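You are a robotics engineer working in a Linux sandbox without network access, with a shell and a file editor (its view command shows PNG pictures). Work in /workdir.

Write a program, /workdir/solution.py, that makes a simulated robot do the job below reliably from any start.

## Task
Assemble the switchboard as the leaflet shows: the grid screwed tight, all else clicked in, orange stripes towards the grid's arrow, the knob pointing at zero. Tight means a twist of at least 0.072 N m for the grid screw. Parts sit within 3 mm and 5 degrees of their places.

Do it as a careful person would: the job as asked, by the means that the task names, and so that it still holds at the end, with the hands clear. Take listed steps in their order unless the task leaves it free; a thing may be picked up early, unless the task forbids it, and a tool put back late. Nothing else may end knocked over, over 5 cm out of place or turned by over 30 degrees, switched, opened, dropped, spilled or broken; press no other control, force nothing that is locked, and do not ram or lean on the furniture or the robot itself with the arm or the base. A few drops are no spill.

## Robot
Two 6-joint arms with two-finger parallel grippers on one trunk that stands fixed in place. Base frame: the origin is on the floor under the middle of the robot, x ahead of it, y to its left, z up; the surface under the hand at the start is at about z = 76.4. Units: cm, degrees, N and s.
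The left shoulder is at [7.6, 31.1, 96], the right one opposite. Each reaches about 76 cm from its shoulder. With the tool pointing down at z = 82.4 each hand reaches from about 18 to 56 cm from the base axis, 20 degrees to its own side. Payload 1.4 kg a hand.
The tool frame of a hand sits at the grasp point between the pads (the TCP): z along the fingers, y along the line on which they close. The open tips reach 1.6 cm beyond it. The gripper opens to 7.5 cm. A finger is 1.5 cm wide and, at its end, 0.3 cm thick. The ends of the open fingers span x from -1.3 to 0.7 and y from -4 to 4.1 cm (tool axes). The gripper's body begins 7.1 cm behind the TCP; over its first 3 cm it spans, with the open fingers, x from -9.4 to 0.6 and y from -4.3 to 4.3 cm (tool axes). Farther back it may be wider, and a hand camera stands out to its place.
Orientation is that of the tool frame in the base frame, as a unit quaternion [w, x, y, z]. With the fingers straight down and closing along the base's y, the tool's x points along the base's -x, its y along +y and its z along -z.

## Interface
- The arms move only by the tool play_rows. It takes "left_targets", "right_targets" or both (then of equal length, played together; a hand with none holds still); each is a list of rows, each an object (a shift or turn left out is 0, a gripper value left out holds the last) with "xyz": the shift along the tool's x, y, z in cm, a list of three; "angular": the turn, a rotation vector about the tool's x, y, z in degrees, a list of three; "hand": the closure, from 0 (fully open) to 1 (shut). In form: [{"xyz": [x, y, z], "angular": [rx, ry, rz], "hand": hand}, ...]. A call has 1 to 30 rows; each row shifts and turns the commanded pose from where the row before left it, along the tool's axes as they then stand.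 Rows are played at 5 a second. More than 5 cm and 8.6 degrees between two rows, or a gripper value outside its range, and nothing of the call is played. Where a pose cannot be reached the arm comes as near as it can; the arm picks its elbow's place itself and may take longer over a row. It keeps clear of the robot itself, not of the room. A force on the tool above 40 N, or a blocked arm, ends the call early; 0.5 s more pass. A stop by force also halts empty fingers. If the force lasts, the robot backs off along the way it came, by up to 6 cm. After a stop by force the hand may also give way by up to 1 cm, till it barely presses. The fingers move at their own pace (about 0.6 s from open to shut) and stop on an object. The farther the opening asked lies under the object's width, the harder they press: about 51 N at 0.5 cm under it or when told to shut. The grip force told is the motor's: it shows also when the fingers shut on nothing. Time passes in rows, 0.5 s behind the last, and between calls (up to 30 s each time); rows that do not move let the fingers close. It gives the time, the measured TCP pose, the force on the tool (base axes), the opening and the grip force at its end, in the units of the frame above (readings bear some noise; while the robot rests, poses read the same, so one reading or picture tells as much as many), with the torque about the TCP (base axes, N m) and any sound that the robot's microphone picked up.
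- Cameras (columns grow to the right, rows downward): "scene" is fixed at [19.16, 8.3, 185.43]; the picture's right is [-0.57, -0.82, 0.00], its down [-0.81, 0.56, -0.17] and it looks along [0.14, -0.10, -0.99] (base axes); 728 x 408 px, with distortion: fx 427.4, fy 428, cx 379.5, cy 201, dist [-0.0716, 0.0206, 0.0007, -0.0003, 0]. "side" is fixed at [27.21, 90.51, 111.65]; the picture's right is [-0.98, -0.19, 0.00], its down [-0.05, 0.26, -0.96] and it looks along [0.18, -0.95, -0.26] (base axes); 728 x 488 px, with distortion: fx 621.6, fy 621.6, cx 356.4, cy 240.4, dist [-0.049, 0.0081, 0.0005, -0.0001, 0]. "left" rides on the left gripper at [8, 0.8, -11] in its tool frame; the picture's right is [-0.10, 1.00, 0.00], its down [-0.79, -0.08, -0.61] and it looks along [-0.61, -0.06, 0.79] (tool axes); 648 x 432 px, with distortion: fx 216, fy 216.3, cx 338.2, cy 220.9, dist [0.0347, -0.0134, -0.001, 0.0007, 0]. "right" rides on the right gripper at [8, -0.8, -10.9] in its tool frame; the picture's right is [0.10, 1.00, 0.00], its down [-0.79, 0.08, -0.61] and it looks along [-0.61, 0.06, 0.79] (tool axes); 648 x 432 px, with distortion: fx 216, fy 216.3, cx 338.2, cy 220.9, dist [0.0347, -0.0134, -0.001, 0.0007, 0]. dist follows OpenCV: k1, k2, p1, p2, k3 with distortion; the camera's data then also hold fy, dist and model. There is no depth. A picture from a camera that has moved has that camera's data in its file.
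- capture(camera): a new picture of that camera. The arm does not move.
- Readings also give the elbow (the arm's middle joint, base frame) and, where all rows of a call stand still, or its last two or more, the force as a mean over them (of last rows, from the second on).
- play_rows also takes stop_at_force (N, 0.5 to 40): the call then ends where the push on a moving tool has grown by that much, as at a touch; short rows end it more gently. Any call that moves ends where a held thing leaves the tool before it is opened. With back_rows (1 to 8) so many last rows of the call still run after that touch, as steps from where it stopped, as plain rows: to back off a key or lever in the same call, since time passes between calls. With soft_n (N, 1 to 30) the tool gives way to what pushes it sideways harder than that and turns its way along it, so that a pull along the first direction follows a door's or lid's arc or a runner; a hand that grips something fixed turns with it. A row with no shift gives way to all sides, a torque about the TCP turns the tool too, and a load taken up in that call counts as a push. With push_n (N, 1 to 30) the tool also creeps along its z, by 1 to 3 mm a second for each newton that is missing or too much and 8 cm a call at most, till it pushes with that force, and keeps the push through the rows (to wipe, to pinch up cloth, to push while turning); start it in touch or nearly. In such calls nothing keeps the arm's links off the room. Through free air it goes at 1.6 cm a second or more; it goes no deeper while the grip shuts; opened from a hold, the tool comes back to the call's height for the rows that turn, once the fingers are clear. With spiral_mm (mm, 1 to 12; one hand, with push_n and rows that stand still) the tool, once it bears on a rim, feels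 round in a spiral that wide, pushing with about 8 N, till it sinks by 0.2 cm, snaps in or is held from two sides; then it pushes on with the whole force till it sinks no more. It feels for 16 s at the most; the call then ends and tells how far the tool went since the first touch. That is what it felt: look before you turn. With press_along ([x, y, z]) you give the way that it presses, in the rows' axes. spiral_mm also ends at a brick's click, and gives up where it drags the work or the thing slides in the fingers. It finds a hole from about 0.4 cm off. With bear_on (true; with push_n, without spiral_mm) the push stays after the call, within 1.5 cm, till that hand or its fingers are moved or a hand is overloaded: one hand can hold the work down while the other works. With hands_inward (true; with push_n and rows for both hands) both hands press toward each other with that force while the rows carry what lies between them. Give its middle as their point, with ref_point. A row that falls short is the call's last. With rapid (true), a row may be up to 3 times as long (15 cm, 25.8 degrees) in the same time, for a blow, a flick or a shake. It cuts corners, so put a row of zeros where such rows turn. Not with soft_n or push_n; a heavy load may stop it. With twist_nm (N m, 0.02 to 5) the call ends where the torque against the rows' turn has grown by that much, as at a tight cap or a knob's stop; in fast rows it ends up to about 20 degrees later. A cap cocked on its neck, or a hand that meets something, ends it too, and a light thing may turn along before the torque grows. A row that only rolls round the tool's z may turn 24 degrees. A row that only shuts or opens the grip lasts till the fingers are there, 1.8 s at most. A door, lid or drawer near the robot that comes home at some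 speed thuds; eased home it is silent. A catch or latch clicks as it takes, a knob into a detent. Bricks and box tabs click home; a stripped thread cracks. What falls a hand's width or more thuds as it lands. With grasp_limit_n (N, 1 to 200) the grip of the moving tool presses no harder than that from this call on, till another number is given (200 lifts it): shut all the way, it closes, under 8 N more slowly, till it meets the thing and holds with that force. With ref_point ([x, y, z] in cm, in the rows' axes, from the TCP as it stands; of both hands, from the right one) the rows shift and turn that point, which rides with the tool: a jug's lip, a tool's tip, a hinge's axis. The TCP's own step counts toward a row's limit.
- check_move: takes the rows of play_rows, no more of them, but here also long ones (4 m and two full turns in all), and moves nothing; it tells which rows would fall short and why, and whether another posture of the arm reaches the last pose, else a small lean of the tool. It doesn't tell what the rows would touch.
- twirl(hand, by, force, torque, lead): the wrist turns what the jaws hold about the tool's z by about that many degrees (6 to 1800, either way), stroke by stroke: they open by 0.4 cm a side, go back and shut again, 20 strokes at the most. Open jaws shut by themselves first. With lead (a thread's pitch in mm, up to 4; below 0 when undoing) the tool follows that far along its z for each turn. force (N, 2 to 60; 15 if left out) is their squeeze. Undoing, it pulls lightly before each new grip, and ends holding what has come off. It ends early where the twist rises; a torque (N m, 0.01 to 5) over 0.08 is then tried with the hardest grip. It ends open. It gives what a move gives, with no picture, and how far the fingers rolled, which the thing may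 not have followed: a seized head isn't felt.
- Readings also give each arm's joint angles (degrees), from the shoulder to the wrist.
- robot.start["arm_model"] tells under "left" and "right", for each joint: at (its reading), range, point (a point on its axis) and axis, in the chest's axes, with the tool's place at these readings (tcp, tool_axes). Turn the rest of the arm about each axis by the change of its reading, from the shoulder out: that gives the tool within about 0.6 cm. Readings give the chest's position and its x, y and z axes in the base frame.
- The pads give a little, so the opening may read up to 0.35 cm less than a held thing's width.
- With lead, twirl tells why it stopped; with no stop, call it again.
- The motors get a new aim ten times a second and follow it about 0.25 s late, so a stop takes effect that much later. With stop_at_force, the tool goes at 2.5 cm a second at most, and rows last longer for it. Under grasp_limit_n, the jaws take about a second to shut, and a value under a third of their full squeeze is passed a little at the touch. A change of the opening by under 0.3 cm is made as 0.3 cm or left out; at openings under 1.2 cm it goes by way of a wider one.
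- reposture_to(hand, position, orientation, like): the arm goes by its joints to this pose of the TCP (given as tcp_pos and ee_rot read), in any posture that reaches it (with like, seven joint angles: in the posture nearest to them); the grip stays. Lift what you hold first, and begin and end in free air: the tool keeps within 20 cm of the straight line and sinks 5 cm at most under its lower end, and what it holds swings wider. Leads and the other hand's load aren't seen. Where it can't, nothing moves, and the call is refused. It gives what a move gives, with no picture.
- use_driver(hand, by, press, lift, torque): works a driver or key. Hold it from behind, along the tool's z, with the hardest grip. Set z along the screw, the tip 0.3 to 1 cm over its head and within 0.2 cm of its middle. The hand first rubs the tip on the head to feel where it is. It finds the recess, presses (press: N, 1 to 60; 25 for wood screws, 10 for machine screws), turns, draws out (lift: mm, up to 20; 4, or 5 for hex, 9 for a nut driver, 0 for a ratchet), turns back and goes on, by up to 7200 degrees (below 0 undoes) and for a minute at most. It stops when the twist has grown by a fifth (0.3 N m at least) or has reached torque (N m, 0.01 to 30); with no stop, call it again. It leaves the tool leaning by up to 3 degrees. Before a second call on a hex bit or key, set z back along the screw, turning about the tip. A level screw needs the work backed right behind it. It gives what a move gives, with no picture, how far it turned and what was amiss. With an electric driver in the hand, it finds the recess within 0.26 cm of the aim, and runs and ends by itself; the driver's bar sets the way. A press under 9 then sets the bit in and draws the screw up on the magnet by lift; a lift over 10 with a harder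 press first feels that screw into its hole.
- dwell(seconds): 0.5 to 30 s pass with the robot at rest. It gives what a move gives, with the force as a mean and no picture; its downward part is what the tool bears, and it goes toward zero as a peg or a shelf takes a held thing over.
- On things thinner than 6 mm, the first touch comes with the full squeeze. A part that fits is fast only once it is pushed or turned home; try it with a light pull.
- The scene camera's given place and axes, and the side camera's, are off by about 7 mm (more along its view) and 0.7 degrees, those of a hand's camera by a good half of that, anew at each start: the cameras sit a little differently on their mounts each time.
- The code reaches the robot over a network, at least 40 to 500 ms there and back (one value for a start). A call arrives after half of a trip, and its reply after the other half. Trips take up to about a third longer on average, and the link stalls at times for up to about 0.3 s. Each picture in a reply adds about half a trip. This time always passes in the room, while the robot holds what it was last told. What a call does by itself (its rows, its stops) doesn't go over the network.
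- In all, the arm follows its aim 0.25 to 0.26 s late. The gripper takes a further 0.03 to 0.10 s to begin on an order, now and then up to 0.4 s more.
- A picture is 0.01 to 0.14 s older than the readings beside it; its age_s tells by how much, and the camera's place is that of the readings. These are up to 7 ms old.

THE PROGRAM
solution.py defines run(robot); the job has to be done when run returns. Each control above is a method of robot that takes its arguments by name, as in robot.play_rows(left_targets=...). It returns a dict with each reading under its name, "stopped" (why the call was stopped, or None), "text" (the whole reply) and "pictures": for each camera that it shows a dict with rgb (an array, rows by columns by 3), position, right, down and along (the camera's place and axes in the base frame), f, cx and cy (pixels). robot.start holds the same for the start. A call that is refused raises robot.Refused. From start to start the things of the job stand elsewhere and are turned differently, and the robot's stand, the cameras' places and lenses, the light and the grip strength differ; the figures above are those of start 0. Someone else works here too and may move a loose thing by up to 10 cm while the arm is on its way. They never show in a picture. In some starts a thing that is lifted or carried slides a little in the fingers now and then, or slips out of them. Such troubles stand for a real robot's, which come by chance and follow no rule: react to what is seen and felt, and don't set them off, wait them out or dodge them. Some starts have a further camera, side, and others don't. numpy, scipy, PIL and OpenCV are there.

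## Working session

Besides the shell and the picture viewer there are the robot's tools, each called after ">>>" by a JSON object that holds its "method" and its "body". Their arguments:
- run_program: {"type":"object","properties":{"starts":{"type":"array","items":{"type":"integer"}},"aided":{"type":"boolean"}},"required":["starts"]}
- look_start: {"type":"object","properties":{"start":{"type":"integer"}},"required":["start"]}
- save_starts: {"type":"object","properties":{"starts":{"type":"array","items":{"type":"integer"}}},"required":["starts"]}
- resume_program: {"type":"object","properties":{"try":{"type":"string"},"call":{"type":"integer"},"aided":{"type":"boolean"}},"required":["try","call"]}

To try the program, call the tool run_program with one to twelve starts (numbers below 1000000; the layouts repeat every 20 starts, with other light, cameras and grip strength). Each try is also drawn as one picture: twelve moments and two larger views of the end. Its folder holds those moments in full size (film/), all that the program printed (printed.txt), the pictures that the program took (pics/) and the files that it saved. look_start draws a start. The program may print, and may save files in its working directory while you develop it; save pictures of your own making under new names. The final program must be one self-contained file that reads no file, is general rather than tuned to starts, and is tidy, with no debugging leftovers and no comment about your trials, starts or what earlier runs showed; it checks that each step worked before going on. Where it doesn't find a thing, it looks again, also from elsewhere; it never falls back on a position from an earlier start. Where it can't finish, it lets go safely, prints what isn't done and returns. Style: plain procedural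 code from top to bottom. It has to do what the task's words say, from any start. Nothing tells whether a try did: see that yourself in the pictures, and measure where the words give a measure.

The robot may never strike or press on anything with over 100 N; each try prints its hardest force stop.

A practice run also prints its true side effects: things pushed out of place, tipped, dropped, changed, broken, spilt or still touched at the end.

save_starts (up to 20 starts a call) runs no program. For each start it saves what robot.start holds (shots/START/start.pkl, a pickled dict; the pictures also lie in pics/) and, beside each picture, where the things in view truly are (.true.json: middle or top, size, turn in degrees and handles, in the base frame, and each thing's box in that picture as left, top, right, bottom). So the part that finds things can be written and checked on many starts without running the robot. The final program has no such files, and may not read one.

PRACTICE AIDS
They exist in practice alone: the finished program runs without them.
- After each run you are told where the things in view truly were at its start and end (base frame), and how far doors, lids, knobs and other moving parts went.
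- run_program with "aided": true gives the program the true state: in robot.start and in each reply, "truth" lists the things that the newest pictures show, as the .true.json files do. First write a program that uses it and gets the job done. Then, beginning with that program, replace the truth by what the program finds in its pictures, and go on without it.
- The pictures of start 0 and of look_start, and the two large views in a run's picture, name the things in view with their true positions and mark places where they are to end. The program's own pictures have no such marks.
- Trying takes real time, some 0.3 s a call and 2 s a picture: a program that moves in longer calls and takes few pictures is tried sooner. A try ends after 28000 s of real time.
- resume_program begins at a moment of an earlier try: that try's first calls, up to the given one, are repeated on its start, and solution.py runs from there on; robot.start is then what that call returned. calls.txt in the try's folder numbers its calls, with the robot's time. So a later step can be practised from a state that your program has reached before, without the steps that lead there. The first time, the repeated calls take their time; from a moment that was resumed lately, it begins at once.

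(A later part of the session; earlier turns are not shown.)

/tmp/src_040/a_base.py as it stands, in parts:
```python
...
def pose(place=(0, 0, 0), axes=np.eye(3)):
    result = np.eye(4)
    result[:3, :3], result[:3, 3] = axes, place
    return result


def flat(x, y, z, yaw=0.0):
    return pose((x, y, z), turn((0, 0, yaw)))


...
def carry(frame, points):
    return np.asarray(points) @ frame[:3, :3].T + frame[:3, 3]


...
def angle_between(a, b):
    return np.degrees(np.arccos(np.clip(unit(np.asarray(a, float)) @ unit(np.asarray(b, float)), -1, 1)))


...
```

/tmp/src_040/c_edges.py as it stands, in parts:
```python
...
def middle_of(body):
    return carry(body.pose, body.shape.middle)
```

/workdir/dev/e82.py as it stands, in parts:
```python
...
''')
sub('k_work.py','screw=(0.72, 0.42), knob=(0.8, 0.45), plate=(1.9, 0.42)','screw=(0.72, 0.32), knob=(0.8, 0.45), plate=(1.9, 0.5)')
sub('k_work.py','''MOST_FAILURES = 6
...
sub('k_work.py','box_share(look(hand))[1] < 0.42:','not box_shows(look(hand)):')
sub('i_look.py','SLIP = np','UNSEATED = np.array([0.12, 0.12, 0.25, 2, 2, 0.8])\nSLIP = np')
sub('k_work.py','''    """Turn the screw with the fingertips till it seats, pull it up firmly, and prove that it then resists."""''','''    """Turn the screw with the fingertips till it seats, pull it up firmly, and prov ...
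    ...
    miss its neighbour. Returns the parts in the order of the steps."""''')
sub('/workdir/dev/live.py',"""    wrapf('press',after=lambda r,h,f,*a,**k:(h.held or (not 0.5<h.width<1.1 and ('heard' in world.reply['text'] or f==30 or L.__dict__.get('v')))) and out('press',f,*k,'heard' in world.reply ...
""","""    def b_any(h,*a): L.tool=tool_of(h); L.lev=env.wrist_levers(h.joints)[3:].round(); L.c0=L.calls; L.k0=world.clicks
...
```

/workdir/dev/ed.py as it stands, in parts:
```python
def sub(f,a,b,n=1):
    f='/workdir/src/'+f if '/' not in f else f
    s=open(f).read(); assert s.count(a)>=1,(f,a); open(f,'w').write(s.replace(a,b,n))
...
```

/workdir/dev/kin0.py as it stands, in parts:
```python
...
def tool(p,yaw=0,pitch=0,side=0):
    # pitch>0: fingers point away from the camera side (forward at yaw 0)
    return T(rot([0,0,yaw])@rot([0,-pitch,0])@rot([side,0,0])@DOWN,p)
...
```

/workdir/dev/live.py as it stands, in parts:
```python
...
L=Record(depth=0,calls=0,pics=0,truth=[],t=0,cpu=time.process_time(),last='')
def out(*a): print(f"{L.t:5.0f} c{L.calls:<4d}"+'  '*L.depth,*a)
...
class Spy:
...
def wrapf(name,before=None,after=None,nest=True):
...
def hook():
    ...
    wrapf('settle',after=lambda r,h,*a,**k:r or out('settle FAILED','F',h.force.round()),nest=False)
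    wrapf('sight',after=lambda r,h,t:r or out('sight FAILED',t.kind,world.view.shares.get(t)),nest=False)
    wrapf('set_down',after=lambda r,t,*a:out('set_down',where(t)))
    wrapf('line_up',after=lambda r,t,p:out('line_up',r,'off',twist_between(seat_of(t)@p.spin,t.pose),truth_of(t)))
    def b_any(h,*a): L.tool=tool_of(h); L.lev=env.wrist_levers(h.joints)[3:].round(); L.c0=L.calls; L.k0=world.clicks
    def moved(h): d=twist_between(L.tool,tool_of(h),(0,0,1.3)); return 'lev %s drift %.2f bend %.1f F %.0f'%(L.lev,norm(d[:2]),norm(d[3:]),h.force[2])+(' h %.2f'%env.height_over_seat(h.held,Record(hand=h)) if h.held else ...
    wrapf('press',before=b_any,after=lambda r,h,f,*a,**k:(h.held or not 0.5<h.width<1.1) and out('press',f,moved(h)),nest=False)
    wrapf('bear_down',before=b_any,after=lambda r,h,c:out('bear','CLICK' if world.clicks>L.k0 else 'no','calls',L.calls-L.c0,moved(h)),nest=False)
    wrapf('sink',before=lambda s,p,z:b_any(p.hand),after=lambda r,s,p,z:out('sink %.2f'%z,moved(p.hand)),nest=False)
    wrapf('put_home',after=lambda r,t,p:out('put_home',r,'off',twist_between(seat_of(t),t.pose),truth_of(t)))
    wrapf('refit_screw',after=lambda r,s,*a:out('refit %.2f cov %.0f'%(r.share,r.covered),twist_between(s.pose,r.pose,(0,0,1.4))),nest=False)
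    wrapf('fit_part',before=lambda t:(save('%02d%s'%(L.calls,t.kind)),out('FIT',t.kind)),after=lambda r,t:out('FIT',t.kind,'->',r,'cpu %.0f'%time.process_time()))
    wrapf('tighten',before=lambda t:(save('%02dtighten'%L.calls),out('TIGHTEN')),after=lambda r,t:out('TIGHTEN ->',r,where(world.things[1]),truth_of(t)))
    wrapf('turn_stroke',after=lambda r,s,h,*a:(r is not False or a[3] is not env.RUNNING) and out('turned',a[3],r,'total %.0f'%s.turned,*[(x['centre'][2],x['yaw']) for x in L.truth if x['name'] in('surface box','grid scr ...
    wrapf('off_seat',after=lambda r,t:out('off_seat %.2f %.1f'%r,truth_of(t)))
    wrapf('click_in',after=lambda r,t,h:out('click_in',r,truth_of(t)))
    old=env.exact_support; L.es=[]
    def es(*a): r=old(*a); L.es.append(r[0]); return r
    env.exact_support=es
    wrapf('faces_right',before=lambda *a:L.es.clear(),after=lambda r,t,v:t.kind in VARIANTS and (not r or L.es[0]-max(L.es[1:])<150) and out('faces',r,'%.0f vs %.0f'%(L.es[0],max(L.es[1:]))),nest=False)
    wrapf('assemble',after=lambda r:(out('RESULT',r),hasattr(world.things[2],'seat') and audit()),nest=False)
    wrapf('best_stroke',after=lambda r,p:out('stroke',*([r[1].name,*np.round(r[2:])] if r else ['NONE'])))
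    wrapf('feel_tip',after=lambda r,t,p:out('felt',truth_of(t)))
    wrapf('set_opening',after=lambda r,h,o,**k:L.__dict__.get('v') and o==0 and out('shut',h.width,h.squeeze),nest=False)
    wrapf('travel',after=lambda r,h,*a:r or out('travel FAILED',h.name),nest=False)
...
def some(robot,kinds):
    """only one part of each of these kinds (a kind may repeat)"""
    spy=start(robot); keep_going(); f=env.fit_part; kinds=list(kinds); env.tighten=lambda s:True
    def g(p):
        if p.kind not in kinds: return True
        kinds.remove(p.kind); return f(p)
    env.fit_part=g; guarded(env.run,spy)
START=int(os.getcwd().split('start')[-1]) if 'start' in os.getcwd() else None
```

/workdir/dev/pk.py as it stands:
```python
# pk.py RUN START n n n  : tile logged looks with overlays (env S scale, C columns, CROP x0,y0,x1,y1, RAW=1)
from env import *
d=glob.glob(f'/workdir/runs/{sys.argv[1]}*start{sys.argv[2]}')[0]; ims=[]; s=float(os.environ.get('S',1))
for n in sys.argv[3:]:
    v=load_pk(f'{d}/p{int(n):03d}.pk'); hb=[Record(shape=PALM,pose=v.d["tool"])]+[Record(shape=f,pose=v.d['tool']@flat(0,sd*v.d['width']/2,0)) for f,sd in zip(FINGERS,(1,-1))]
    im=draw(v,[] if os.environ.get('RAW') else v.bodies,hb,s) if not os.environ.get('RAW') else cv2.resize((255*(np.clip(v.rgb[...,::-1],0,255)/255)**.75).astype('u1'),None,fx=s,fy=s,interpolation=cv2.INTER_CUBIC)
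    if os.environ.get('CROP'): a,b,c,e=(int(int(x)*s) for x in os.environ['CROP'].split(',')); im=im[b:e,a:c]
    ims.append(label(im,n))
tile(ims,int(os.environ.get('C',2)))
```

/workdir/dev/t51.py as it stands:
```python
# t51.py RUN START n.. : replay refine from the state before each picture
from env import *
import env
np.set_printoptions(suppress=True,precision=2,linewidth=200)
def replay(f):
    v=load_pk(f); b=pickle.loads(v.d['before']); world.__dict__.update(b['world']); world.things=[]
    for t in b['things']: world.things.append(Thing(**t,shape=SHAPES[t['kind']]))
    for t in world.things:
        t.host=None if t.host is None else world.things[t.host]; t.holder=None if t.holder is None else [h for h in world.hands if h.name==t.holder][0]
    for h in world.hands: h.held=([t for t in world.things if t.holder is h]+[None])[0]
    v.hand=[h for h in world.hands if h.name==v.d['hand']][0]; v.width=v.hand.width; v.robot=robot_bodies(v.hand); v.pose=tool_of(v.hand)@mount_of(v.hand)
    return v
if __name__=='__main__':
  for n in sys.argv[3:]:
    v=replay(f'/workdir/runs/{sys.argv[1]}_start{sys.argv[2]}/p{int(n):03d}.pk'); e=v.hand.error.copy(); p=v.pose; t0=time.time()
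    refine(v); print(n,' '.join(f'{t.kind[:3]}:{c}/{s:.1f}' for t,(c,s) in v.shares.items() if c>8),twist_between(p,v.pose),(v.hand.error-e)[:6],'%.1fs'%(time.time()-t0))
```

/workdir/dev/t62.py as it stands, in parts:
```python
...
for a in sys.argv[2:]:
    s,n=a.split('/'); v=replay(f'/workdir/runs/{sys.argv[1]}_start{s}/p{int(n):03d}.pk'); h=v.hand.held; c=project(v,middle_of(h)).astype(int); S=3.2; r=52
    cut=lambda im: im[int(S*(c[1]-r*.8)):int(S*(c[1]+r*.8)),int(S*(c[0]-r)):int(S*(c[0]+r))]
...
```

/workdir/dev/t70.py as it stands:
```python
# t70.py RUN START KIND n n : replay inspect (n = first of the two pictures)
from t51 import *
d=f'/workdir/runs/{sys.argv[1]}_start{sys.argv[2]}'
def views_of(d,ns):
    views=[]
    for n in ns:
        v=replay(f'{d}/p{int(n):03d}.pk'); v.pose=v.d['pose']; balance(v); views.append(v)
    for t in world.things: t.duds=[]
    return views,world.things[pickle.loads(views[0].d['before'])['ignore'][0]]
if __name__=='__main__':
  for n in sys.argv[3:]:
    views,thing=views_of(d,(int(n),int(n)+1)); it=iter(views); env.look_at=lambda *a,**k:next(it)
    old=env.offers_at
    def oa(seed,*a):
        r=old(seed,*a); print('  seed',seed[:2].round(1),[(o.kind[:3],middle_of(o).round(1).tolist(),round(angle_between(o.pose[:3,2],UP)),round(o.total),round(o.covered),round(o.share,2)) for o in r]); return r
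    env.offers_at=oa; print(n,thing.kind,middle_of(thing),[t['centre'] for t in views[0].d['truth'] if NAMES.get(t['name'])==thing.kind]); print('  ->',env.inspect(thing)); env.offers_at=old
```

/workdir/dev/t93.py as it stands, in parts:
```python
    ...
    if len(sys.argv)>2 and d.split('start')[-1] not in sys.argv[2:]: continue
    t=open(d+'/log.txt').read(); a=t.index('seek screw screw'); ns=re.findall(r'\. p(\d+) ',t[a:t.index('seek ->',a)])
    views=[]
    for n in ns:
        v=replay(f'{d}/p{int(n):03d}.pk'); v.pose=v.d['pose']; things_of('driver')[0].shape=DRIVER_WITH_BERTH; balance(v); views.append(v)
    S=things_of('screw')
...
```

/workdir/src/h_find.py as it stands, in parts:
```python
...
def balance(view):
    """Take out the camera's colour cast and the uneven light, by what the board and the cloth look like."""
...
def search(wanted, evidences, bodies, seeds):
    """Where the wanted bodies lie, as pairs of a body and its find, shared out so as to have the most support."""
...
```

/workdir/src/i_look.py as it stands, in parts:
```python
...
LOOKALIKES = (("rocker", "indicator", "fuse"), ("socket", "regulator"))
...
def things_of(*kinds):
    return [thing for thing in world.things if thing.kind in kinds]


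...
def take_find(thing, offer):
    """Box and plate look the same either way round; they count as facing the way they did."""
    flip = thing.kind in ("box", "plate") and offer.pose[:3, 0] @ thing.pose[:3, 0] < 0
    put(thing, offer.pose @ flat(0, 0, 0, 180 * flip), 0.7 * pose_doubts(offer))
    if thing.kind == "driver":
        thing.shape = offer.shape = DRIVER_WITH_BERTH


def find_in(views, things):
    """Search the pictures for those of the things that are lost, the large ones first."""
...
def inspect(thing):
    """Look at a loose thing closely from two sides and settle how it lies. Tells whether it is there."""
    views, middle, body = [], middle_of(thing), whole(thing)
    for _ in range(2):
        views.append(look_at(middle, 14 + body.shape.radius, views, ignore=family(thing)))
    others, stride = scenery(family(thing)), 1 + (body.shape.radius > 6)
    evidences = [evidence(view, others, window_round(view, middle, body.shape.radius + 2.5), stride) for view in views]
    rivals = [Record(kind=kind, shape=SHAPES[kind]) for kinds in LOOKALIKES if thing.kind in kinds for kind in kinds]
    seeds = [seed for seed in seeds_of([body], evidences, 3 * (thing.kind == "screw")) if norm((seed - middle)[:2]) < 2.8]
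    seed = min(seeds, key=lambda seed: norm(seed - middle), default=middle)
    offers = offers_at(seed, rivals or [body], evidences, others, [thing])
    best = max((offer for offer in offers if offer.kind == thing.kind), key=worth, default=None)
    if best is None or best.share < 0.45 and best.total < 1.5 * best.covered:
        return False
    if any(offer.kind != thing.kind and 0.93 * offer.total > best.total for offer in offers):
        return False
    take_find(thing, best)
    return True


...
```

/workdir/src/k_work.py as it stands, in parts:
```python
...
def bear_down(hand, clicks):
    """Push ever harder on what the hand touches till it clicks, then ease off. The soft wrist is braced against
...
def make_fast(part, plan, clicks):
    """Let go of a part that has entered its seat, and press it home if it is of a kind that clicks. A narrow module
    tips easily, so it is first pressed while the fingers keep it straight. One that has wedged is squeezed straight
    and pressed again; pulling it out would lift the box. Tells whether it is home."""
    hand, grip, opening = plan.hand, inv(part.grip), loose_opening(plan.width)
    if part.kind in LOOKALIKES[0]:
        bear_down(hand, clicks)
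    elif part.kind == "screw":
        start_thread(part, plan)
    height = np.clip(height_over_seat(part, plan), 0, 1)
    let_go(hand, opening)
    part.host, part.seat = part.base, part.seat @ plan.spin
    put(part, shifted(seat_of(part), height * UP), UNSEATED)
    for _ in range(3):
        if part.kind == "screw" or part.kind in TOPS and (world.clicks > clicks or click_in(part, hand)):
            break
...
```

View /workdir/v/t.png

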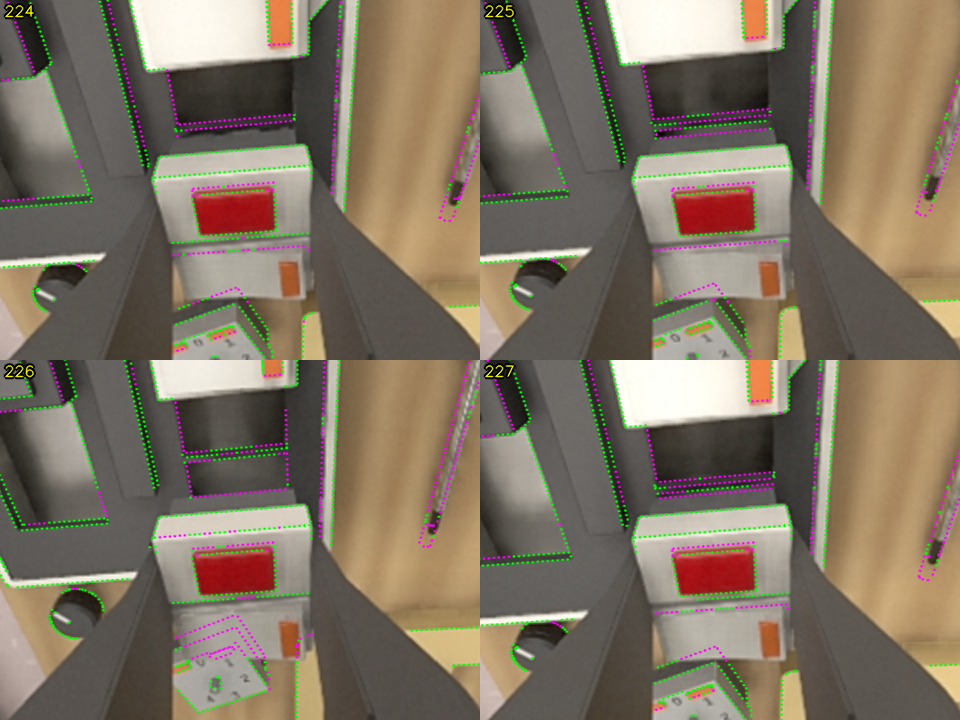

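```bash
cd /workdir; W=140 X="afresh\|MISSED\|ALL OFF" ./sec 043 31 knob 1; for s in 20 23 24 26 28 29 30 35 36 39; do ./sec 043 $s knob 1 | grep -E "inspect True|line_up True|put_home True" | tail -3 | sed -E 's/.*(inspect) True.*\] yaw (\S+) tilt.*TRUE.*yaw (\S+).*/I \2 \3/; s/.*(line_up|put_home) True.*yaw (\S+) .*/\1 \2/' | tr '\n' ' '; echo " box $(./sec 043 $s regulator 1 | grep "put_home True" | sed -E 's/.*yaw (\S+) .*/\1/')"; done; sed -n '14,32p' runs/043_start39/log.txt | sed -E 's/ +/ /g' | cut -c1-120
```

```text
c881 FIT knob
c885 inspect True knob[32.7, -12.4, 78.2] yaw 20 tilt 0 TRUE d[0.03 -0.01 -0.01] yaw 20 tilt 0
c885 plan right HOME cost 0.7 tilt 0 hold 0 w2.7 open 4.3 pad [0.1 1.08] away [0. 0. 3.5]
c887 faces True 1936 vs 1825
c894 take True w 2.56 g 51.0 slip [-0.1 0.02 -0.09 0.15 0.1 -0.16] TRUE d[0.04 0. -0.03] yaw 19 tilt 0
c903 line_up True off [-0.01 0.12 1.17 0.29 -0.13 -0.09] TRUE d[-0.02 -0.06 0.01] yaw 6 tilt 1
c908 press 4 lev [3. 1. 0.] drift 0.03 bend 0.2 F 3 h 0.19
c911 . p229 r gri:131/0.4 
c914 press 4 lev [-2. -0. 0.] drift 0.09 bend 0.1 F 2 dz -0.89
c918 bear CLICK calls 4 lev [-2. -0. 0.] drift 0.04 bend 0.2 F 5 dz -0.09
c919 click_in True TRUE d[-0.05 0.03 -0.1] yaw 1 tilt 0
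c919 put_home True off [-0. -0. 0. -0. -0. 0.] TRUE d[-0.03 -0.04 0.08] yaw 1 tilt 0
c919 FIT knob -> True cpu 329
I -80 -80 line_up 7 put_home 6  box 6
I 76 76 line_up 0 put_home 0  box 0
I -169 -170 line_up 2 put_home 1  box 1
I 117 116 line_up 1 put_home 3  box 2
I 123 124 line_up 4 put_home 4  box 4
I -62 -62 line_up 4 put_home 3  box 3
I 1 0 line_up 4 put_home 4  box 4
I -24 -24 line_up 2 put_home 3  box 2
I 93 93 line_up 4 put_home 4  box 5
I 133 134 line_up 4 put_home 3  box 3
 52 c36 seek grid plate driver knob rocker rocker rocker rocker indicator fuse socket regulator
 55 c38 . p18 l 
 58 c40 . p19 l 
 61 c42 . p20 l 
 68 c45 . p21 r 
 71 c47 . p22 r 
 102 c50 afresh indicator [ 0.02 0.16 -0.01 0.8 -5.43 -0.62] 106/0.62
 102 c50 . p23 l 
 106 c52 . p24 l 
 118 c55 . p25 r 
 118 c55 seek -> True
 118 c55 grid[45.2, 32.7, 78.8] yaw 2 tilt 0 TRUE d[ 0.16 -0.05 0.05] yaw 2 tilt 0
 118 c55 plate[47.3, -17.2, 78.8] yaw 2 tilt 0 TRUE d[-0.23 -0.15 -0.05] yaw 2 tilt 0
 118 c55 driver[45.3, 7.8, 78.8] yaw -1 tilt 0 
 118 c55 knob[26.0, -6.5, 78.2] yaw 138 tilt 2 TRUE d[-0.25 0.08 -0.11] yaw 134 tilt 0
 118 c55 rocker[30.3, 28.5, 79.1] yaw 1 tilt 1 TRUE d[ 0.14 0.06 -0.04] yaw 2 tilt 0
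 118 c55 rocker[30.0, 40.1, 79.0] yaw 2 tilt 2 TRUE d[0.2 0.06 0.09] yaw 2 tilt 0
 118 c55 rocker[30.2, 34.5, 79.3] yaw 2 tilt 7 TRUE d[ 0.1 -0.09 -0.22] yaw 2 tilt 0
 118 c55 rocker[18.8, -22.2, 78.0] yaw -100 tilt 178 TRUE d[11.8 45. 1.03] yaw 2 tilt 0
```

```bash
cd /workdir; for s in 31 20 26; do ./sec 043 $s regulator 1 | grep "put_home True" | cut -c1-120; done; grep -c . runs/043_start31/printed.txt; ls runs/043_start31 | grep -v -E "\.pk|\.state"; cd dev; S=4 CROP=270,130,420,260 C=2 python3 pk.py 043 31 227 228 229 230
```

```text
c881 put_home True off [0. 0. 0. 0. -0. 0.] TRUE d[-0.01 -0.04 0.08] yaw 6 tilt 0
c999 put_home True off [0. -0. 0. 0. -0. -0.] TRUE d[-0.03 0.01 0.08] yaw 6 tilt 0
c903 put_home True off [-0. 0. -0. -0. 0. -0.] TRUE d[0.01 0.01 0.09] yaw 2 tilt 0
0
calls.txt
film
film.png
log.txt
pics
printed.txt
solution.py
```

View /workdir/v/t.png

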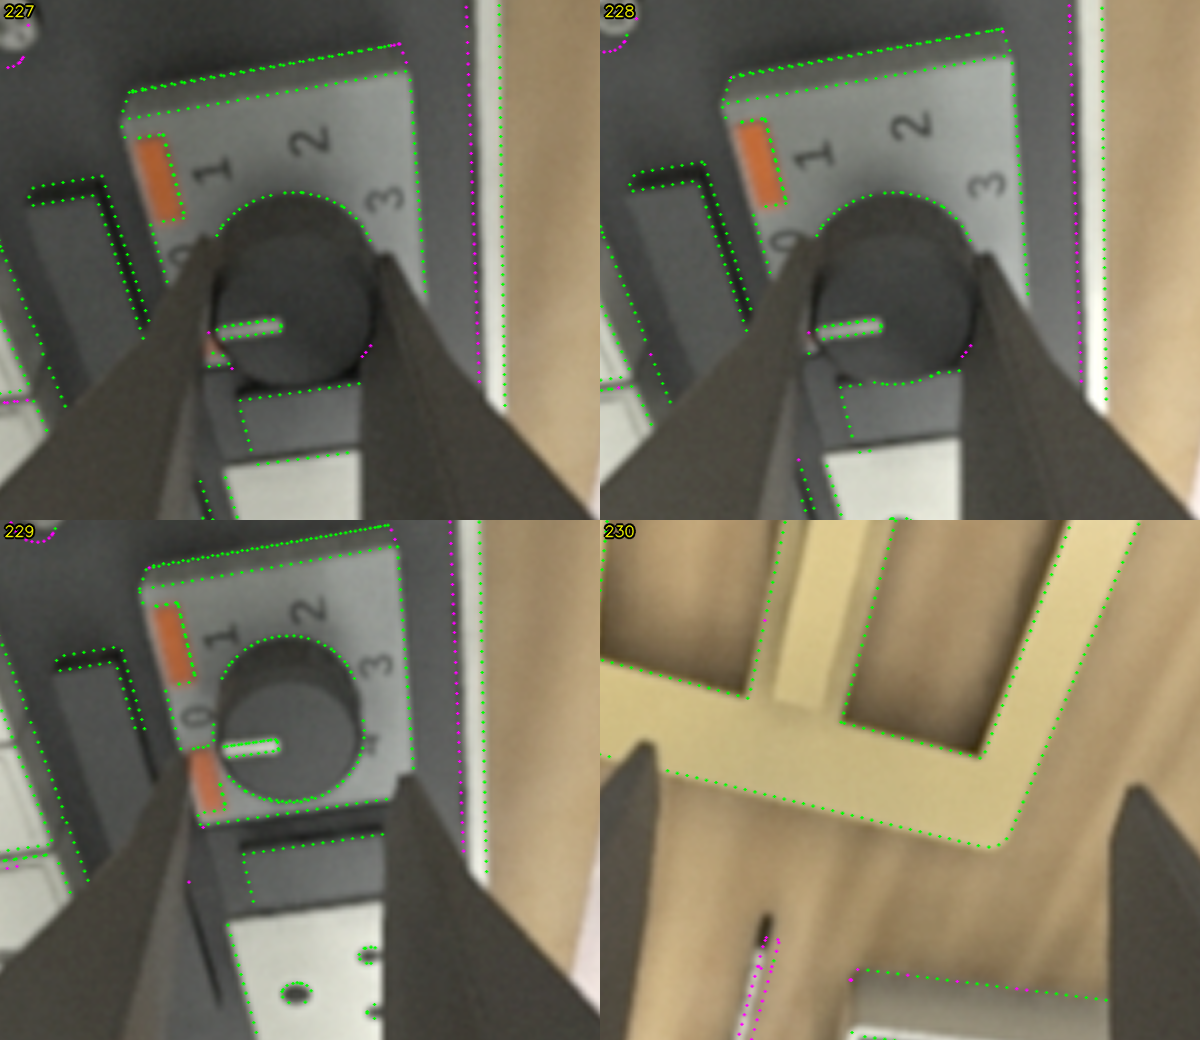

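```bash
cd /workdir/dev; cat > t94.py <<'E'
# replay the first survey; print the offers at each site
from t51 import *
import re
old=env.linear_sum_assignment
def lsa(t):
    if len(t)>1 or 1: print('   ',W,'\n',(-t).round())
    return old(t)
env.linear_sum_assignment=lsa
os_=env.search
def se(w,*a):
    global W; W=[b.kind[:3] for b in w]; r=os_(w,*a); print('   ->',[(b.kind[:3],middle_of(o)[:2].round().tolist(),round(angle_between(o.pose[:3,2],UP))) for b,o in r]); return r
env.search=se
for s in sys.argv[2:]:
    d=f'/workdir/runs/{sys.argv[1]}_start{s}'; t=open(d+'/log.txt').read(); a=t.index('seek grid plate'); ns=re.findall(r'\. p(\d+) ',t[a:t.index('seek ->',a)])
    views=[]
    for n in ns[:5][::-1]:
        v=replay(f'{d}/p{int(n):03d}.pk'); v.pose=v.d['pose']; balance(v); views.insert(0,v)
    for x in world.things: x.duds=[]
    S=[x for x in world.things if x.lost and x.kind!='screw']
    print(s,ns,find_in(views,S))
E
python3 t94.py 043 39; sed -n '33,36p' ../runs/043_start39/log.txt | cut -c1-120
```

```text
    ['gri'] 
 [[10303.]]
   -> [('gri', [45.0, 33.0], 0)]
    ['pla'] 
 [[35659.]]
   -> [('pla', [47.0, -17.0], 1)]
    ['dri'] 
 [[2035.]]
   -> [('dri', [45.0, 8.0], 0)]
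    ['roc', 'roc', 'roc', 'roc', 'ind', 'fus', 'soc', 'reg'] 
 [[ 1836.     0.     0.     0.  1349.  1565.   593.  1127.     0.]
 [ 1836.     0.     0.     0.  1349.  1565.   593.  1127.     0.]
 [ 1836.     0.     0.     0.  1349.  1565.   593.  1127.     0.]
 [ 1836.     0.     0.     0.  1349.  1565.   593.  1127.     0.]
 [    0.     0.     0.     0.     0.   413.     0.   870.     0.]
 [    0.   829.     0.  4794.     0.     0.     0.     0.     0.]
 [ 6264.  1518.  4224.     0.     0.     0.     0.   487.     0.]
 [    0.  1559. 11364.     0.     0.     0.     0.   339.   168.]]
   -> [('roc', [30.0, 23.0], 2), ('roc', [30.0, 34.0], 8), ('roc', [30.0, 29.0], 4), ('roc', [30.0, 40.0], 2), ('fus', [34.0, -18.0], 88), ('soc', [30.0, -28.0], 2), ('reg', [34.0, -10.0], 1)]
    ['kno'] 
 [[2937.]]
   -> [('kno', [26.0, -6.0], 3)]
39 ['18', '19', '20', '21', '22', '23', '24', '25'] False
  118 c55      indicator[30.4, 22.7, 78.9] yaw 2 tilt 0  TRUE d[-12.15 -45.02  -0.97] yaw -98 tilt 180
  118 c55      fuse[34.3, -18.3, 78.6] yaw -49 tilt 86  TRUE d[-0.26 -0.03 -0.1 ] yaw 130 tilt 90
  118 c55      socket[30.2, -28.2, 78.8] yaw 74 tilt 1  TRUE d[-0.29  0.02 -0.04] yaw 74 tilt 0
  118 c55      regulator[34.0, -10.3, 79.3] yaw 115 tilt 1  TRUE d[-0.21 -0.07 -0.12] yaw 114 tilt 0
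```

```bash
cd /workdir; cat > /tmp/e2.py <<'E'
import sys; sys.path.insert(0,'/workdir/dev')
from ed import *
sub('i_look.py','''    if best is None or best.share < 0.45 and best.total < 1.5 * best.covered:
        return False
    if any(offer.kind != thing.kind and 0.93 * offer.total > best.total for offer in offers):
        return False
''','''    rival = max(offers, key=lambda offer: offer.total * (1 if offer.kind == thing.kind else 0.93), default=None)
    if rival is not None and rival.kind != thing.kind:
        # Two modules have been taken for each other.
        loose = [other for other in things_of(rival.kind) if other.host is None]
        if len(loose) == 1 and rival.share > 0.6:
            take_find(loose[0], rival)
        return False
    if best is None or best.share < 0.45 and best.total < 1.5 * best.covered:
        return False
''')
sub('k_work.py','''    if part.kind in LOOKALIKES[0]:
        bear_down(hand, clicks)
''','''    if part.kind in LOOKALIKES[0] + ("knob",):
        bear_down(hand, clicks)
''')
sub('k_work.py','''A narrow module
    tips easily, so it is first pressed while the fingers keep it straight. One that has wedged is squeezed straight
    and pressed again; pulling it out would lift the box. Tells whether it is home."""''','''A narrow module
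    tips easily and the knob turns, so these are first pressed while the fingers keep them straight. A part that has
    wedged is squeezed straight and pressed again; pulling it out would lift the box. Tells whether it is home."""''')
sub('/workdir/dev/live.py','''    wrapf('sink',before=lambda s,p,z:b_any(p.hand),after=lambda r,s,p,z:out('sink %.2f'%z,moved(p.hand)),nest=False)
''','''    def screw_truth(tag):
        B=[x for x in L.truth if x['name']=='surface box']; T=[x for x in L.truth if x['name']=='grid screw']; s=L.__dict__.get('screw')
        if not B or not T or s is None: return
        G=flat(*B[0]['centre'][:2],0,B[0]['yaw']+90); w=np.r_[s.seat[:2,3],80.5]; c=min(T,key=lambda x:norm(carry(inv(G),x['centre'])-w)); out('ST',tag,carry(inv(G),c['centre'])-w,c['tilt'])
    wrapf('start_thread',before=lambda s,p:(setattr(L,'screw',s),screw_truth('pressed')),after=lambda r,s,p:screw_truth('leant'),nest=False)
    wrapf('let_go',after=lambda r,h,o:(screw_truth('risen'),setattr(L,'screw',None)),nest=False)
''')
sub('/workdir/dev/live.py','''after=lambda r,h,o,**k:L.__dict__.get('v') and o==0 and out('shut',h.width,h.squeeze),nest=False)''','''after=lambda r,h,o,**k:screw_truth('opened'),nest=False)''')
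E
python3 /tmp/e2.py; cd dev; cat > /tmp/t.py <<'E'
import sys; sys.path.insert(0,'/workdir/dev'); sys.argv=['x','043','39']
from t70 import *
import re
t=open(d+'/log.txt').read().split('\n')
for i,l in enumerate(t):
    if re.search(r'c(587|595|609) +inspect',l):
        ns=[int(x) for x in re.findall(r'\. p(\d+) ','\n'.join(t[:i]))[-2:]]
        views,thing=views_of(d,ns); it=iter(views); env.look_at=lambda *a,**k:next(it)
        print(ns,env.inspect(thing),middle_of(things_of('indicator')[0]))
E
python3 /tmp/t.py
cd /workdir; cat > scr <<'E'
#!/bin/bash
for d in runs/$1_start${2:-*}; do echo "== ${d##*start}: $(sed -n '/FIT screw/,$p' $d/log.txt | sed -E '/FIT (rocker|regul)/q' | grep -E 'press 4|line_up|plan |FIT screw ->|take False|inspect False|seek ->|left the tool| ST (pressed|risen)|TIGHTEN ->' | sed -E 's/^ *[0-9]+ c[0-9]+ +//; s/press 4 .* h /p/; s/line_up (T|F)(rue|alse) off.*/LU\1/; s/plan (l|r)(eft|ight) (H|s)(OME|tage) cost ([0-9.]+) tilt ([0-9]+) hold ([0-9]+).*pad \[([^ ]*) .*/P\3-t\6-h\7-\8/; s/ST (.)[a-z]+ \[ *\S+ +\S+ +(\S+) *\] (.*)/\1:\2,\3/; s/ TRUE.*//; s/FIT screw -> (True|False).*/=>\1 |/; s/ yaw.*//; s/take False.*/takeX/; s/inspect False.*/inspX/; s/seek -> (.).*/seek\1/; s/said.*left the tool.*/DROP/; s/TIGHTEN -> (True|False).*/TI\1/' | tr '\n' ' ' | tr -s ' ' | cut -c1-${W:-520})"; done
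E
cat > solution.py <<'E'
import sys; sys.path.insert(0,'/workdir/dev')
from live import *
def run(robot): some(robot,['grid','screw','screw']+['regulator','knob']*(START in (25,31,32)))
E
```

```text
[170, 171] False [50.79  8.14 78.59]
[174, 175] False [50.84  8.12 78.65]
[182, 183] False [50.78  8.15 78.58]
```

```bash
cd /workdir; cat solution.py; wc -l src/*.py; cat dev/live.py
```

```text
import sys; sys.path.insert(0,'/workdir/dev')
from live import *
def run(robot): some(robot,['grid','screw','screw']+['regulator','knob']*(START in (25,31,32)))
   181 src/a_base.py
   109 src/b_models.py
   128 src/c_edges.py
   117 src/d_arms.py
   280 src/e_track.py
   138 src/f_moves.py
   160 src/g_ways.py
   464 src/h_find.py
   289 src/i_look.py
   217 src/j_plan.py
   432 src/k_work.py
    47 src/l_run.py
  2562 total
# development harness: runs src/*.py with logging, saved pictures and saved states
import os,sys,time,pickle,functools,traceback,glob,copyreg
os.environ.setdefault('OPENBLAS_NUM_THREADS','1')
import env
from env import *
np.set_printoptions(suppress=True,linewidth=200,precision=2)
env.Thing.__module__='env'
L=Record(depth=0,calls=0,pics=0,truth=[],t=0,cpu=time.process_time(),last='')
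def out(*a): print(f"{L.t:5.0f} c{L.calls:<4d}"+'  '*L.depth,*a)
class TimeUp(BaseException): pass
L.until=time.time()+3600*float(os.environ.get('HOURS',2.7))
class Spy:
    def __init__(s,r): s.r=r; s.start=r.start; s.Refused=r.Refused
    def __getattr__(s,k):
        f=getattr(s.r,k)
        def g(**kw):
            if time.time()>L.until: raise TimeUp()
            try: o=f(**kw)
            except s.Refused as e: out('REFUSED',str(e)[:200]); raise
            L.calls+=1; L.t=o.get('time',L.t)
            if 'truth' in o: L.truth=o['truth']
            if k=='capture': L.pics+=1; L.pic=o['pictures'][kw['camera']]
            extra=[l for l in o['text'].split('\n') if l and l!='heard: snap' and 'torque grew' not in l and not l.startswith(('time:','left_','right_','chest','left joints','right joints','stops so far'))]
            if extra and k!='capture': out('said:',' | '.join(extra).replace('; the commanded pose is now the measured one','')[:230])
            return o
        return g
def nm(t): return t.kind if hasattr(t,'kind') else str(t)
def where(t): return f"{t.kind}{middle_of(t).round(1).tolist()} yaw {yaw_of(t.pose):.0f} tilt {angle_between(t.pose[:3,2],UP):.0f}"+(' LOST' if t.lost else '')
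def truth_of(t):
    B=[b for b in truth_bodies(L.truth) if b.kind=='box']; T=[x for x in L.truth if NAMES.get(x['name'])==t.kind]
    if not B or not T or world.things[1].lost: return ''
    M=world.things[1].pose@inv(B[0].pose); c=min(T,key=lambda x:norm(carry(M,x['centre'])-middle_of(t)))
    return f" TRUE d{carry(M,c['centre'])-middle_of(t)} yaw {wrap(c['yaw']+90+yaw_of(M)):.0f} tilt {c['tilt']}"
def audit():
    B=[x for x in L.truth if x['name']=='surface box'] or [x for x in L.truth if x['name']=='module grid']
    if not B: return out('AUDIT no box')
    G=flat(*B[0]['centre'][:2],0,B[0]['yaw']+90); r=[]; want=dict(grid=81.1,screw=80.5,rocker=81.2,indicator=81.05,fuse=81.1,socket=80.9,regulator=81.4,knob=83.15,plate=81.8)
    for t in world.things:
        T=[x for x in L.truth if NAMES.get(x['name'])==t.kind]
        if t.kind not in want: continue
        if not T: r.append(t.kind[:3]+'?'); continue
        s=(t.base.seat@t.seat if t.kind=='knob' else t.seat)[:2,3]*(t.kind!='grid'); c=min(T,key=lambda x:norm(carry(inv(G),x['centre'])[:2]-s))
        d=carry(inv(G),c['centre'])-np.r_[s,want[t.kind]]; y=0 if t.kind=='screw' else wrap(c['yaw']-B[0]['yaw'],180 if t.kind in('fuse','indicator') else 360)
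        if t.kind=='screw' and norm(d)>10: r.append('scr?')
        elif norm(d)>.17 or abs(y)>2 or c['tilt']>1: r.append(f"{t.kind} {d} yaw {y} tilt {c['tilt']}")
    out('AUDIT',*r)
def save(name):
    d={k:v for k,v in world.__dict__.items() if k not in('robot','reply','view')}
    pickle.dump(dict(world=d,calls=L.calls,pics=L.pics),open(name+'.state','wb')); out('== state',name)
def wrapf(name,before=None,after=None,nest=True):
    f=getattr(env,name)
    def g(*a,**k):
        if before: before(*a,**k)
        L.depth+=nest
        try: r=f(*a,**k)
        finally: L.depth-=nest
        if after: after(r,*a,**k)
        return r
    setattr(env,name,g)
def dump_view(v):
    ok,jpg=cv2.imencode('.png',np.asarray(L.pic['rgb'])[...,::-1])
    pickle.dump(dict(png=jpg,pic={k:x for k,x in L.pic.items() if k!='rgb'},pose=v.pose,hand=v.hand.name,tool=tool_of(v.hand),width=v.hand.width,joints=[h.joints for h in world.hands],
        things=[(t.kind,t.pose,t.lost) for t in world.things],before=L.before,shares=[(t.kind,t.holder is not None,*x) for t,x in v.shares.items()],truth=L.truth),open(f'p{L.pics:03d}.pk','wb'))
def b_look(v,ignore=()):
    L.before=pickle.dumps(dict(world={k:x for k,x in world.__dict__.items() if k not in('robot','reply','view','things')},things=[{k:x for k,x in t.__dict__.items() if k in('kind','pose','slot','grip','lost')}|dict(host=t.host and world.things.index(t.host),holder=t.holder and t.holder.name) for t in world.things],ignore=[world.things.index(t) for t in ignore]))
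def a_look(r,v,ignore=()):
    dump_view(v)
    out(f'. p{L.pics}',v.hand.name[0],' '.join(f'{t.kind[:3]}:{n}/{s:.1f}' for t,(n,s) in v.shares.items() if t.holder or (n>=30 and s<.45)),*(['MISSED',*map(nm,v.missed)] if v.missed else []),'ALL OFF'*int(v.all_off))
def a_afresh(r,v,g):
    d=twist_between(L.was,g[0].pose,g[0].shape.middle)
    if norm(d[:3])>.15 or norm(d[3:])>1.5: out('afresh',g[0].kind,d,'%d/%.2f'%overall(r.values()))
def a_plan(p,part,*a):
    if p is None: return out('plan NONE')
    out('plan',p.hand.name,'HOME' if p.home else 'stage',f'cost {p.cost:.1f} tilt {angle_between((part.pose@p.grip)[:3,2],-UP):.0f} hold {angle_between(p.hold[:3,2],-UP):.0f} w{p.width:.1f} open {p.opening:.1f} pad',carry(p.hold,p.centre)[[0,2]],'away',p.away,*([] if p.home else ['rest',p.rest[:3,3],round(angle_between(p.rest[:3,2],UP))]))
def hook():
    wrapf('refine',before=b_look,after=a_look,nest=False); wrapf('fit_afresh',before=lambda v,g:setattr(L,'was',g[0].pose),after=a_afresh,nest=False)
    wrapf('calibrate_camera',after=lambda r,h:out('calibrate',h.name,r),nest=False)
    wrapf('get_ready',after=lambda r:(out('ready',r,where(world.things[0]),where(world.things[1]),*[f'{h.error[:6]} {h.error[6:12]}' for h in world.hands]),save('ready')))
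    wrapf('seek',before=lambda t,near=None:out('seek',*map(nm,t)),after=lambda r,t,near=None:(out('seek ->',r),[out('  ',where(x),truth_of(x)) for x in t]))
    wrapf('inspect',after=lambda r,t:out('inspect',r,where(t),truth_of(t)))
    wrapf('plan_move',after=a_plan)
    wrapf('take',before=lambda t,p:setattr(L,'planned',t.pose),after=lambda r,t,p:out('take',r,'w',p.hand.width,'g',p.hand.squeeze,*(['slip',twist_between(p.hold,t.grip,p.centre),truth_of(t)] if t.holder else ['moved',twist_between(L.planned,t.pose,p.centre),truth_of(t)])))
    wrapf('slide',after=lambda r,h,*a,**k:r or 'twist_nm' in k or out('slide FAILED',h.name,'room %.0f'%joint_room(joints_for(h,a[-1])),'F',h.force.round()),nest=False)
    wrapf('settle',after=lambda r,h,*a,**k:r or out('settle FAILED','F',h.force.round()),nest=False)
    wrapf('sight',after=lambda r,h,t:r or out('sight FAILED',t.kind,world.view.shares.get(t)),nest=False)
    wrapf('set_down',after=lambda r,t,*a:out('set_down',where(t)))
    wrapf('line_up',after=lambda r,t,p:out('line_up',r,'off',twist_between(seat_of(t)@p.spin,t.pose),truth_of(t)))
    def b_any(h,*a): L.tool=tool_of(h); L.lev=env.wrist_levers(h.joints)[3:].round(); L.c0=L.calls; L.k0=world.clicks
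    def moved(h): d=twist_between(L.tool,tool_of(h),(0,0,1.3)); return 'lev %s drift %.2f bend %.1f F %.0f'%(L.lev,norm(d[:2]),norm(d[3:]),h.force[2])+(' h %.2f'%env.height_over_seat(h.held,Record(hand=h)) if h.held else ' dz %.2f'%d[2])
    wrapf('press',before=b_any,after=lambda r,h,f,*a,**k:(h.held or not 0.5<h.width<1.1) and out('press',f,moved(h)),nest=False)
    wrapf('bear_down',before=b_any,after=lambda r,h,c:out('bear','CLICK' if world.clicks>L.k0 else 'no','calls',L.calls-L.c0,moved(h)),nest=False)
    def screw_truth(tag):
        B=[x for x in L.truth if x['name']=='surface box']; T=[x for x in L.truth if x['name']=='grid screw']; s=L.__dict__.get('screw')
        if not B or not T or s is None: return
        G=flat(*B[0]['centre'][:2],0,B[0]['yaw']+90); w=np.r_[s.seat[:2,3],80.5]; c=min(T,key=lambda x:norm(carry(inv(G),x['centre'])-w)); out('ST',tag,carry(inv(G),c['centre'])-w,c['tilt'])
    wrapf('start_thread',before=lambda s,p:(setattr(L,'screw',s),screw_truth('pressed')),after=lambda r,s,p:screw_truth('leant'),nest=False)
    wrapf('let_go',after=lambda r,h,o:(screw_truth('risen'),setattr(L,'screw',None)),nest=False)
    wrapf('put_home',after=lambda r,t,p:out('put_home',r,'off',twist_between(seat_of(t),t.pose),truth_of(t)))
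    wrapf('refit_screw',after=lambda r,s,*a:out('refit %.2f cov %.0f'%(r.share,r.covered),twist_between(s.pose,r.pose,(0,0,1.4))),nest=False)
    wrapf('fit_part',before=lambda t:(save('%02d%s'%(L.calls,t.kind)),out('FIT',t.kind)),after=lambda r,t:out('FIT',t.kind,'->',r,'cpu %.0f'%time.process_time()))
    wrapf('tighten',before=lambda t:(save('%02dtighten'%L.calls),out('TIGHTEN')),after=lambda r,t:out('TIGHTEN ->',r,where(world.things[1]),truth_of(t)))
    wrapf('turn_stroke',after=lambda r,s,h,*a:(r is not False or a[3] is not env.RUNNING) and out('turned',a[3],r,'total %.0f'%s.turned,*[(x['centre'][2],x['yaw']) for x in L.truth if x['name'] in('surface box','grid screw')]),nest=False)
    wrapf('off_seat',after=lambda r,t:out('off_seat %.2f %.1f'%r,truth_of(t)))
    wrapf('click_in',after=lambda r,t,h:out('click_in',r,truth_of(t)))
    old=env.exact_support; L.es=[]
    def es(*a): r=old(*a); L.es.append(r[0]); return r
    env.exact_support=es
    wrapf('faces_right',before=lambda *a:L.es.clear(),after=lambda r,t,v:t.kind in VARIANTS and (not r or L.es[0]-max(L.es[1:])<150) and out('faces',r,'%.0f vs %.0f'%(L.es[0],max(L.es[1:]))),nest=False)
    wrapf('assemble',after=lambda r:(out('RESULT',r),hasattr(world.things[2],'seat') and audit()),nest=False)
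    wrapf('best_stroke',after=lambda r,p:out('stroke',*([r[1].name,*np.round(r[2:])] if r else ['NONE'])))
    wrapf('feel_tip',after=lambda r,t,p:out('felt',truth_of(t)))
    wrapf('set_opening',after=lambda r,h,o,**k:screw_truth('opened'),nest=False)
    wrapf('travel',after=lambda r,h,*a:r or out('travel FAILED',h.name),nest=False)
env.MOST_FAILURES=4
def start(robot,state=None):
    sys.stdout=open('log.txt','w',buffering=1); hook(); spy=Spy(robot); L.truth=robot.start.get('truth',[])
    if state:
        d=pickle.load(open(state,'rb')); world.__dict__.update(d['world']); world.robot=spy; L.calls,L.pics=d['calls'],d['pics']
        for t in world.things: t.shape=SHAPES[t.kind]; t.duds=[]; t.favour=np.zeros(3)
        for h in world.hands: h.aim=None
        if not hasattr(world.hands[0],'sightings'):
            for h in world.hands: h.sightings=[]
            for f in sorted(glob.glob(os.path.dirname(state)+'/p*.pk'))[:L.pics]:
                p=pickle.load(open(f,'rb')); k=int(p['hand']=='right'); h=pickle.loads(p['before'])['world']['hands'][k]; world.hands[k].sightings.append((h.read,h.read@h.mounts[-1]))
            for h in world.hands:
                m,h.bias=reckoned_mount(h); h.error[17:20]*=0; h.last_read=None
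                h.mount=m@inv(mean_pose(h.mounts))@h.mount if 0 else h.mount
        note(robot.start if 'left_tcp_pos' in robot.start else spy.dwell(seconds=.5))
    return spy
def guarded(f,*a):
    try: f(*a)
    except TimeUp: out('TIME UP'); audit()
    except Exception: traceback.print_exc(file=sys.stdout); sys.__stdout__.write('CRASH\n')
    out('END cpu %.0f pics %d'%(time.process_time(),L.pics))
def keep_going():
    f,t=env.fit_part,env.tighten
    def safe(g,p):
        try: g(p)
        except Exception:
            traceback.print_exc(file=sys.stdout); sys.__stdout__.write('CRASH\n')
            for h in world.hands:
                if h.held: env.let_go(h,3)
        return True
    env.fit_part=lambda p: safe(f,p) and (p.kind!='grid' or p.host is not None); env.tighten=lambda s: s.host is None or safe(t,s)
def full(robot,tight=True):
    spy=start(robot)
    if not tight: env.tighten=lambda s:True
    keep_going(); guarded(env.run,spy)
def rest(robot,state):
    """resume from a '<call><kind>.state' and do all that is left"""
    spy=start(robot,state); keep_going()
    def go():
        S=things_of('screw'); order=[things_of('grid')[0],*S,*sorted(things_of('rocker'),key=lambda p:-p.seat[1,3]),*[things_of(k)[0] for k in('fuse','indicator','socket','regulator','knob','plate')]]
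        for p in order:
            if p.host is None: env.fit_part(p)
            if p is S[1] and 'rocker' not in state and ('screw' in state or 'grid' in state or 'tighten' in state): [env.tighten(s) for s in S]
        for h in world.hands: env.park(h)
        env.look_at(middle_of(world.things[1]),24); audit()
    guarded(go)
def some(robot,kinds):
    """only one part of each of these kinds (a kind may repeat)"""
    spy=start(robot); keep_going(); f=env.fit_part; kinds=list(kinds); env.tighten=lambda s:True
    def g(p):
        if p.kind not in kinds: return True
        kinds.remove(p.kind); return f(p)
    env.fit_part=g; guarded(env.run,spy)
START=int(os.getcwd().split('start')[-1]) if 'start' in os.getcwd() else None
```

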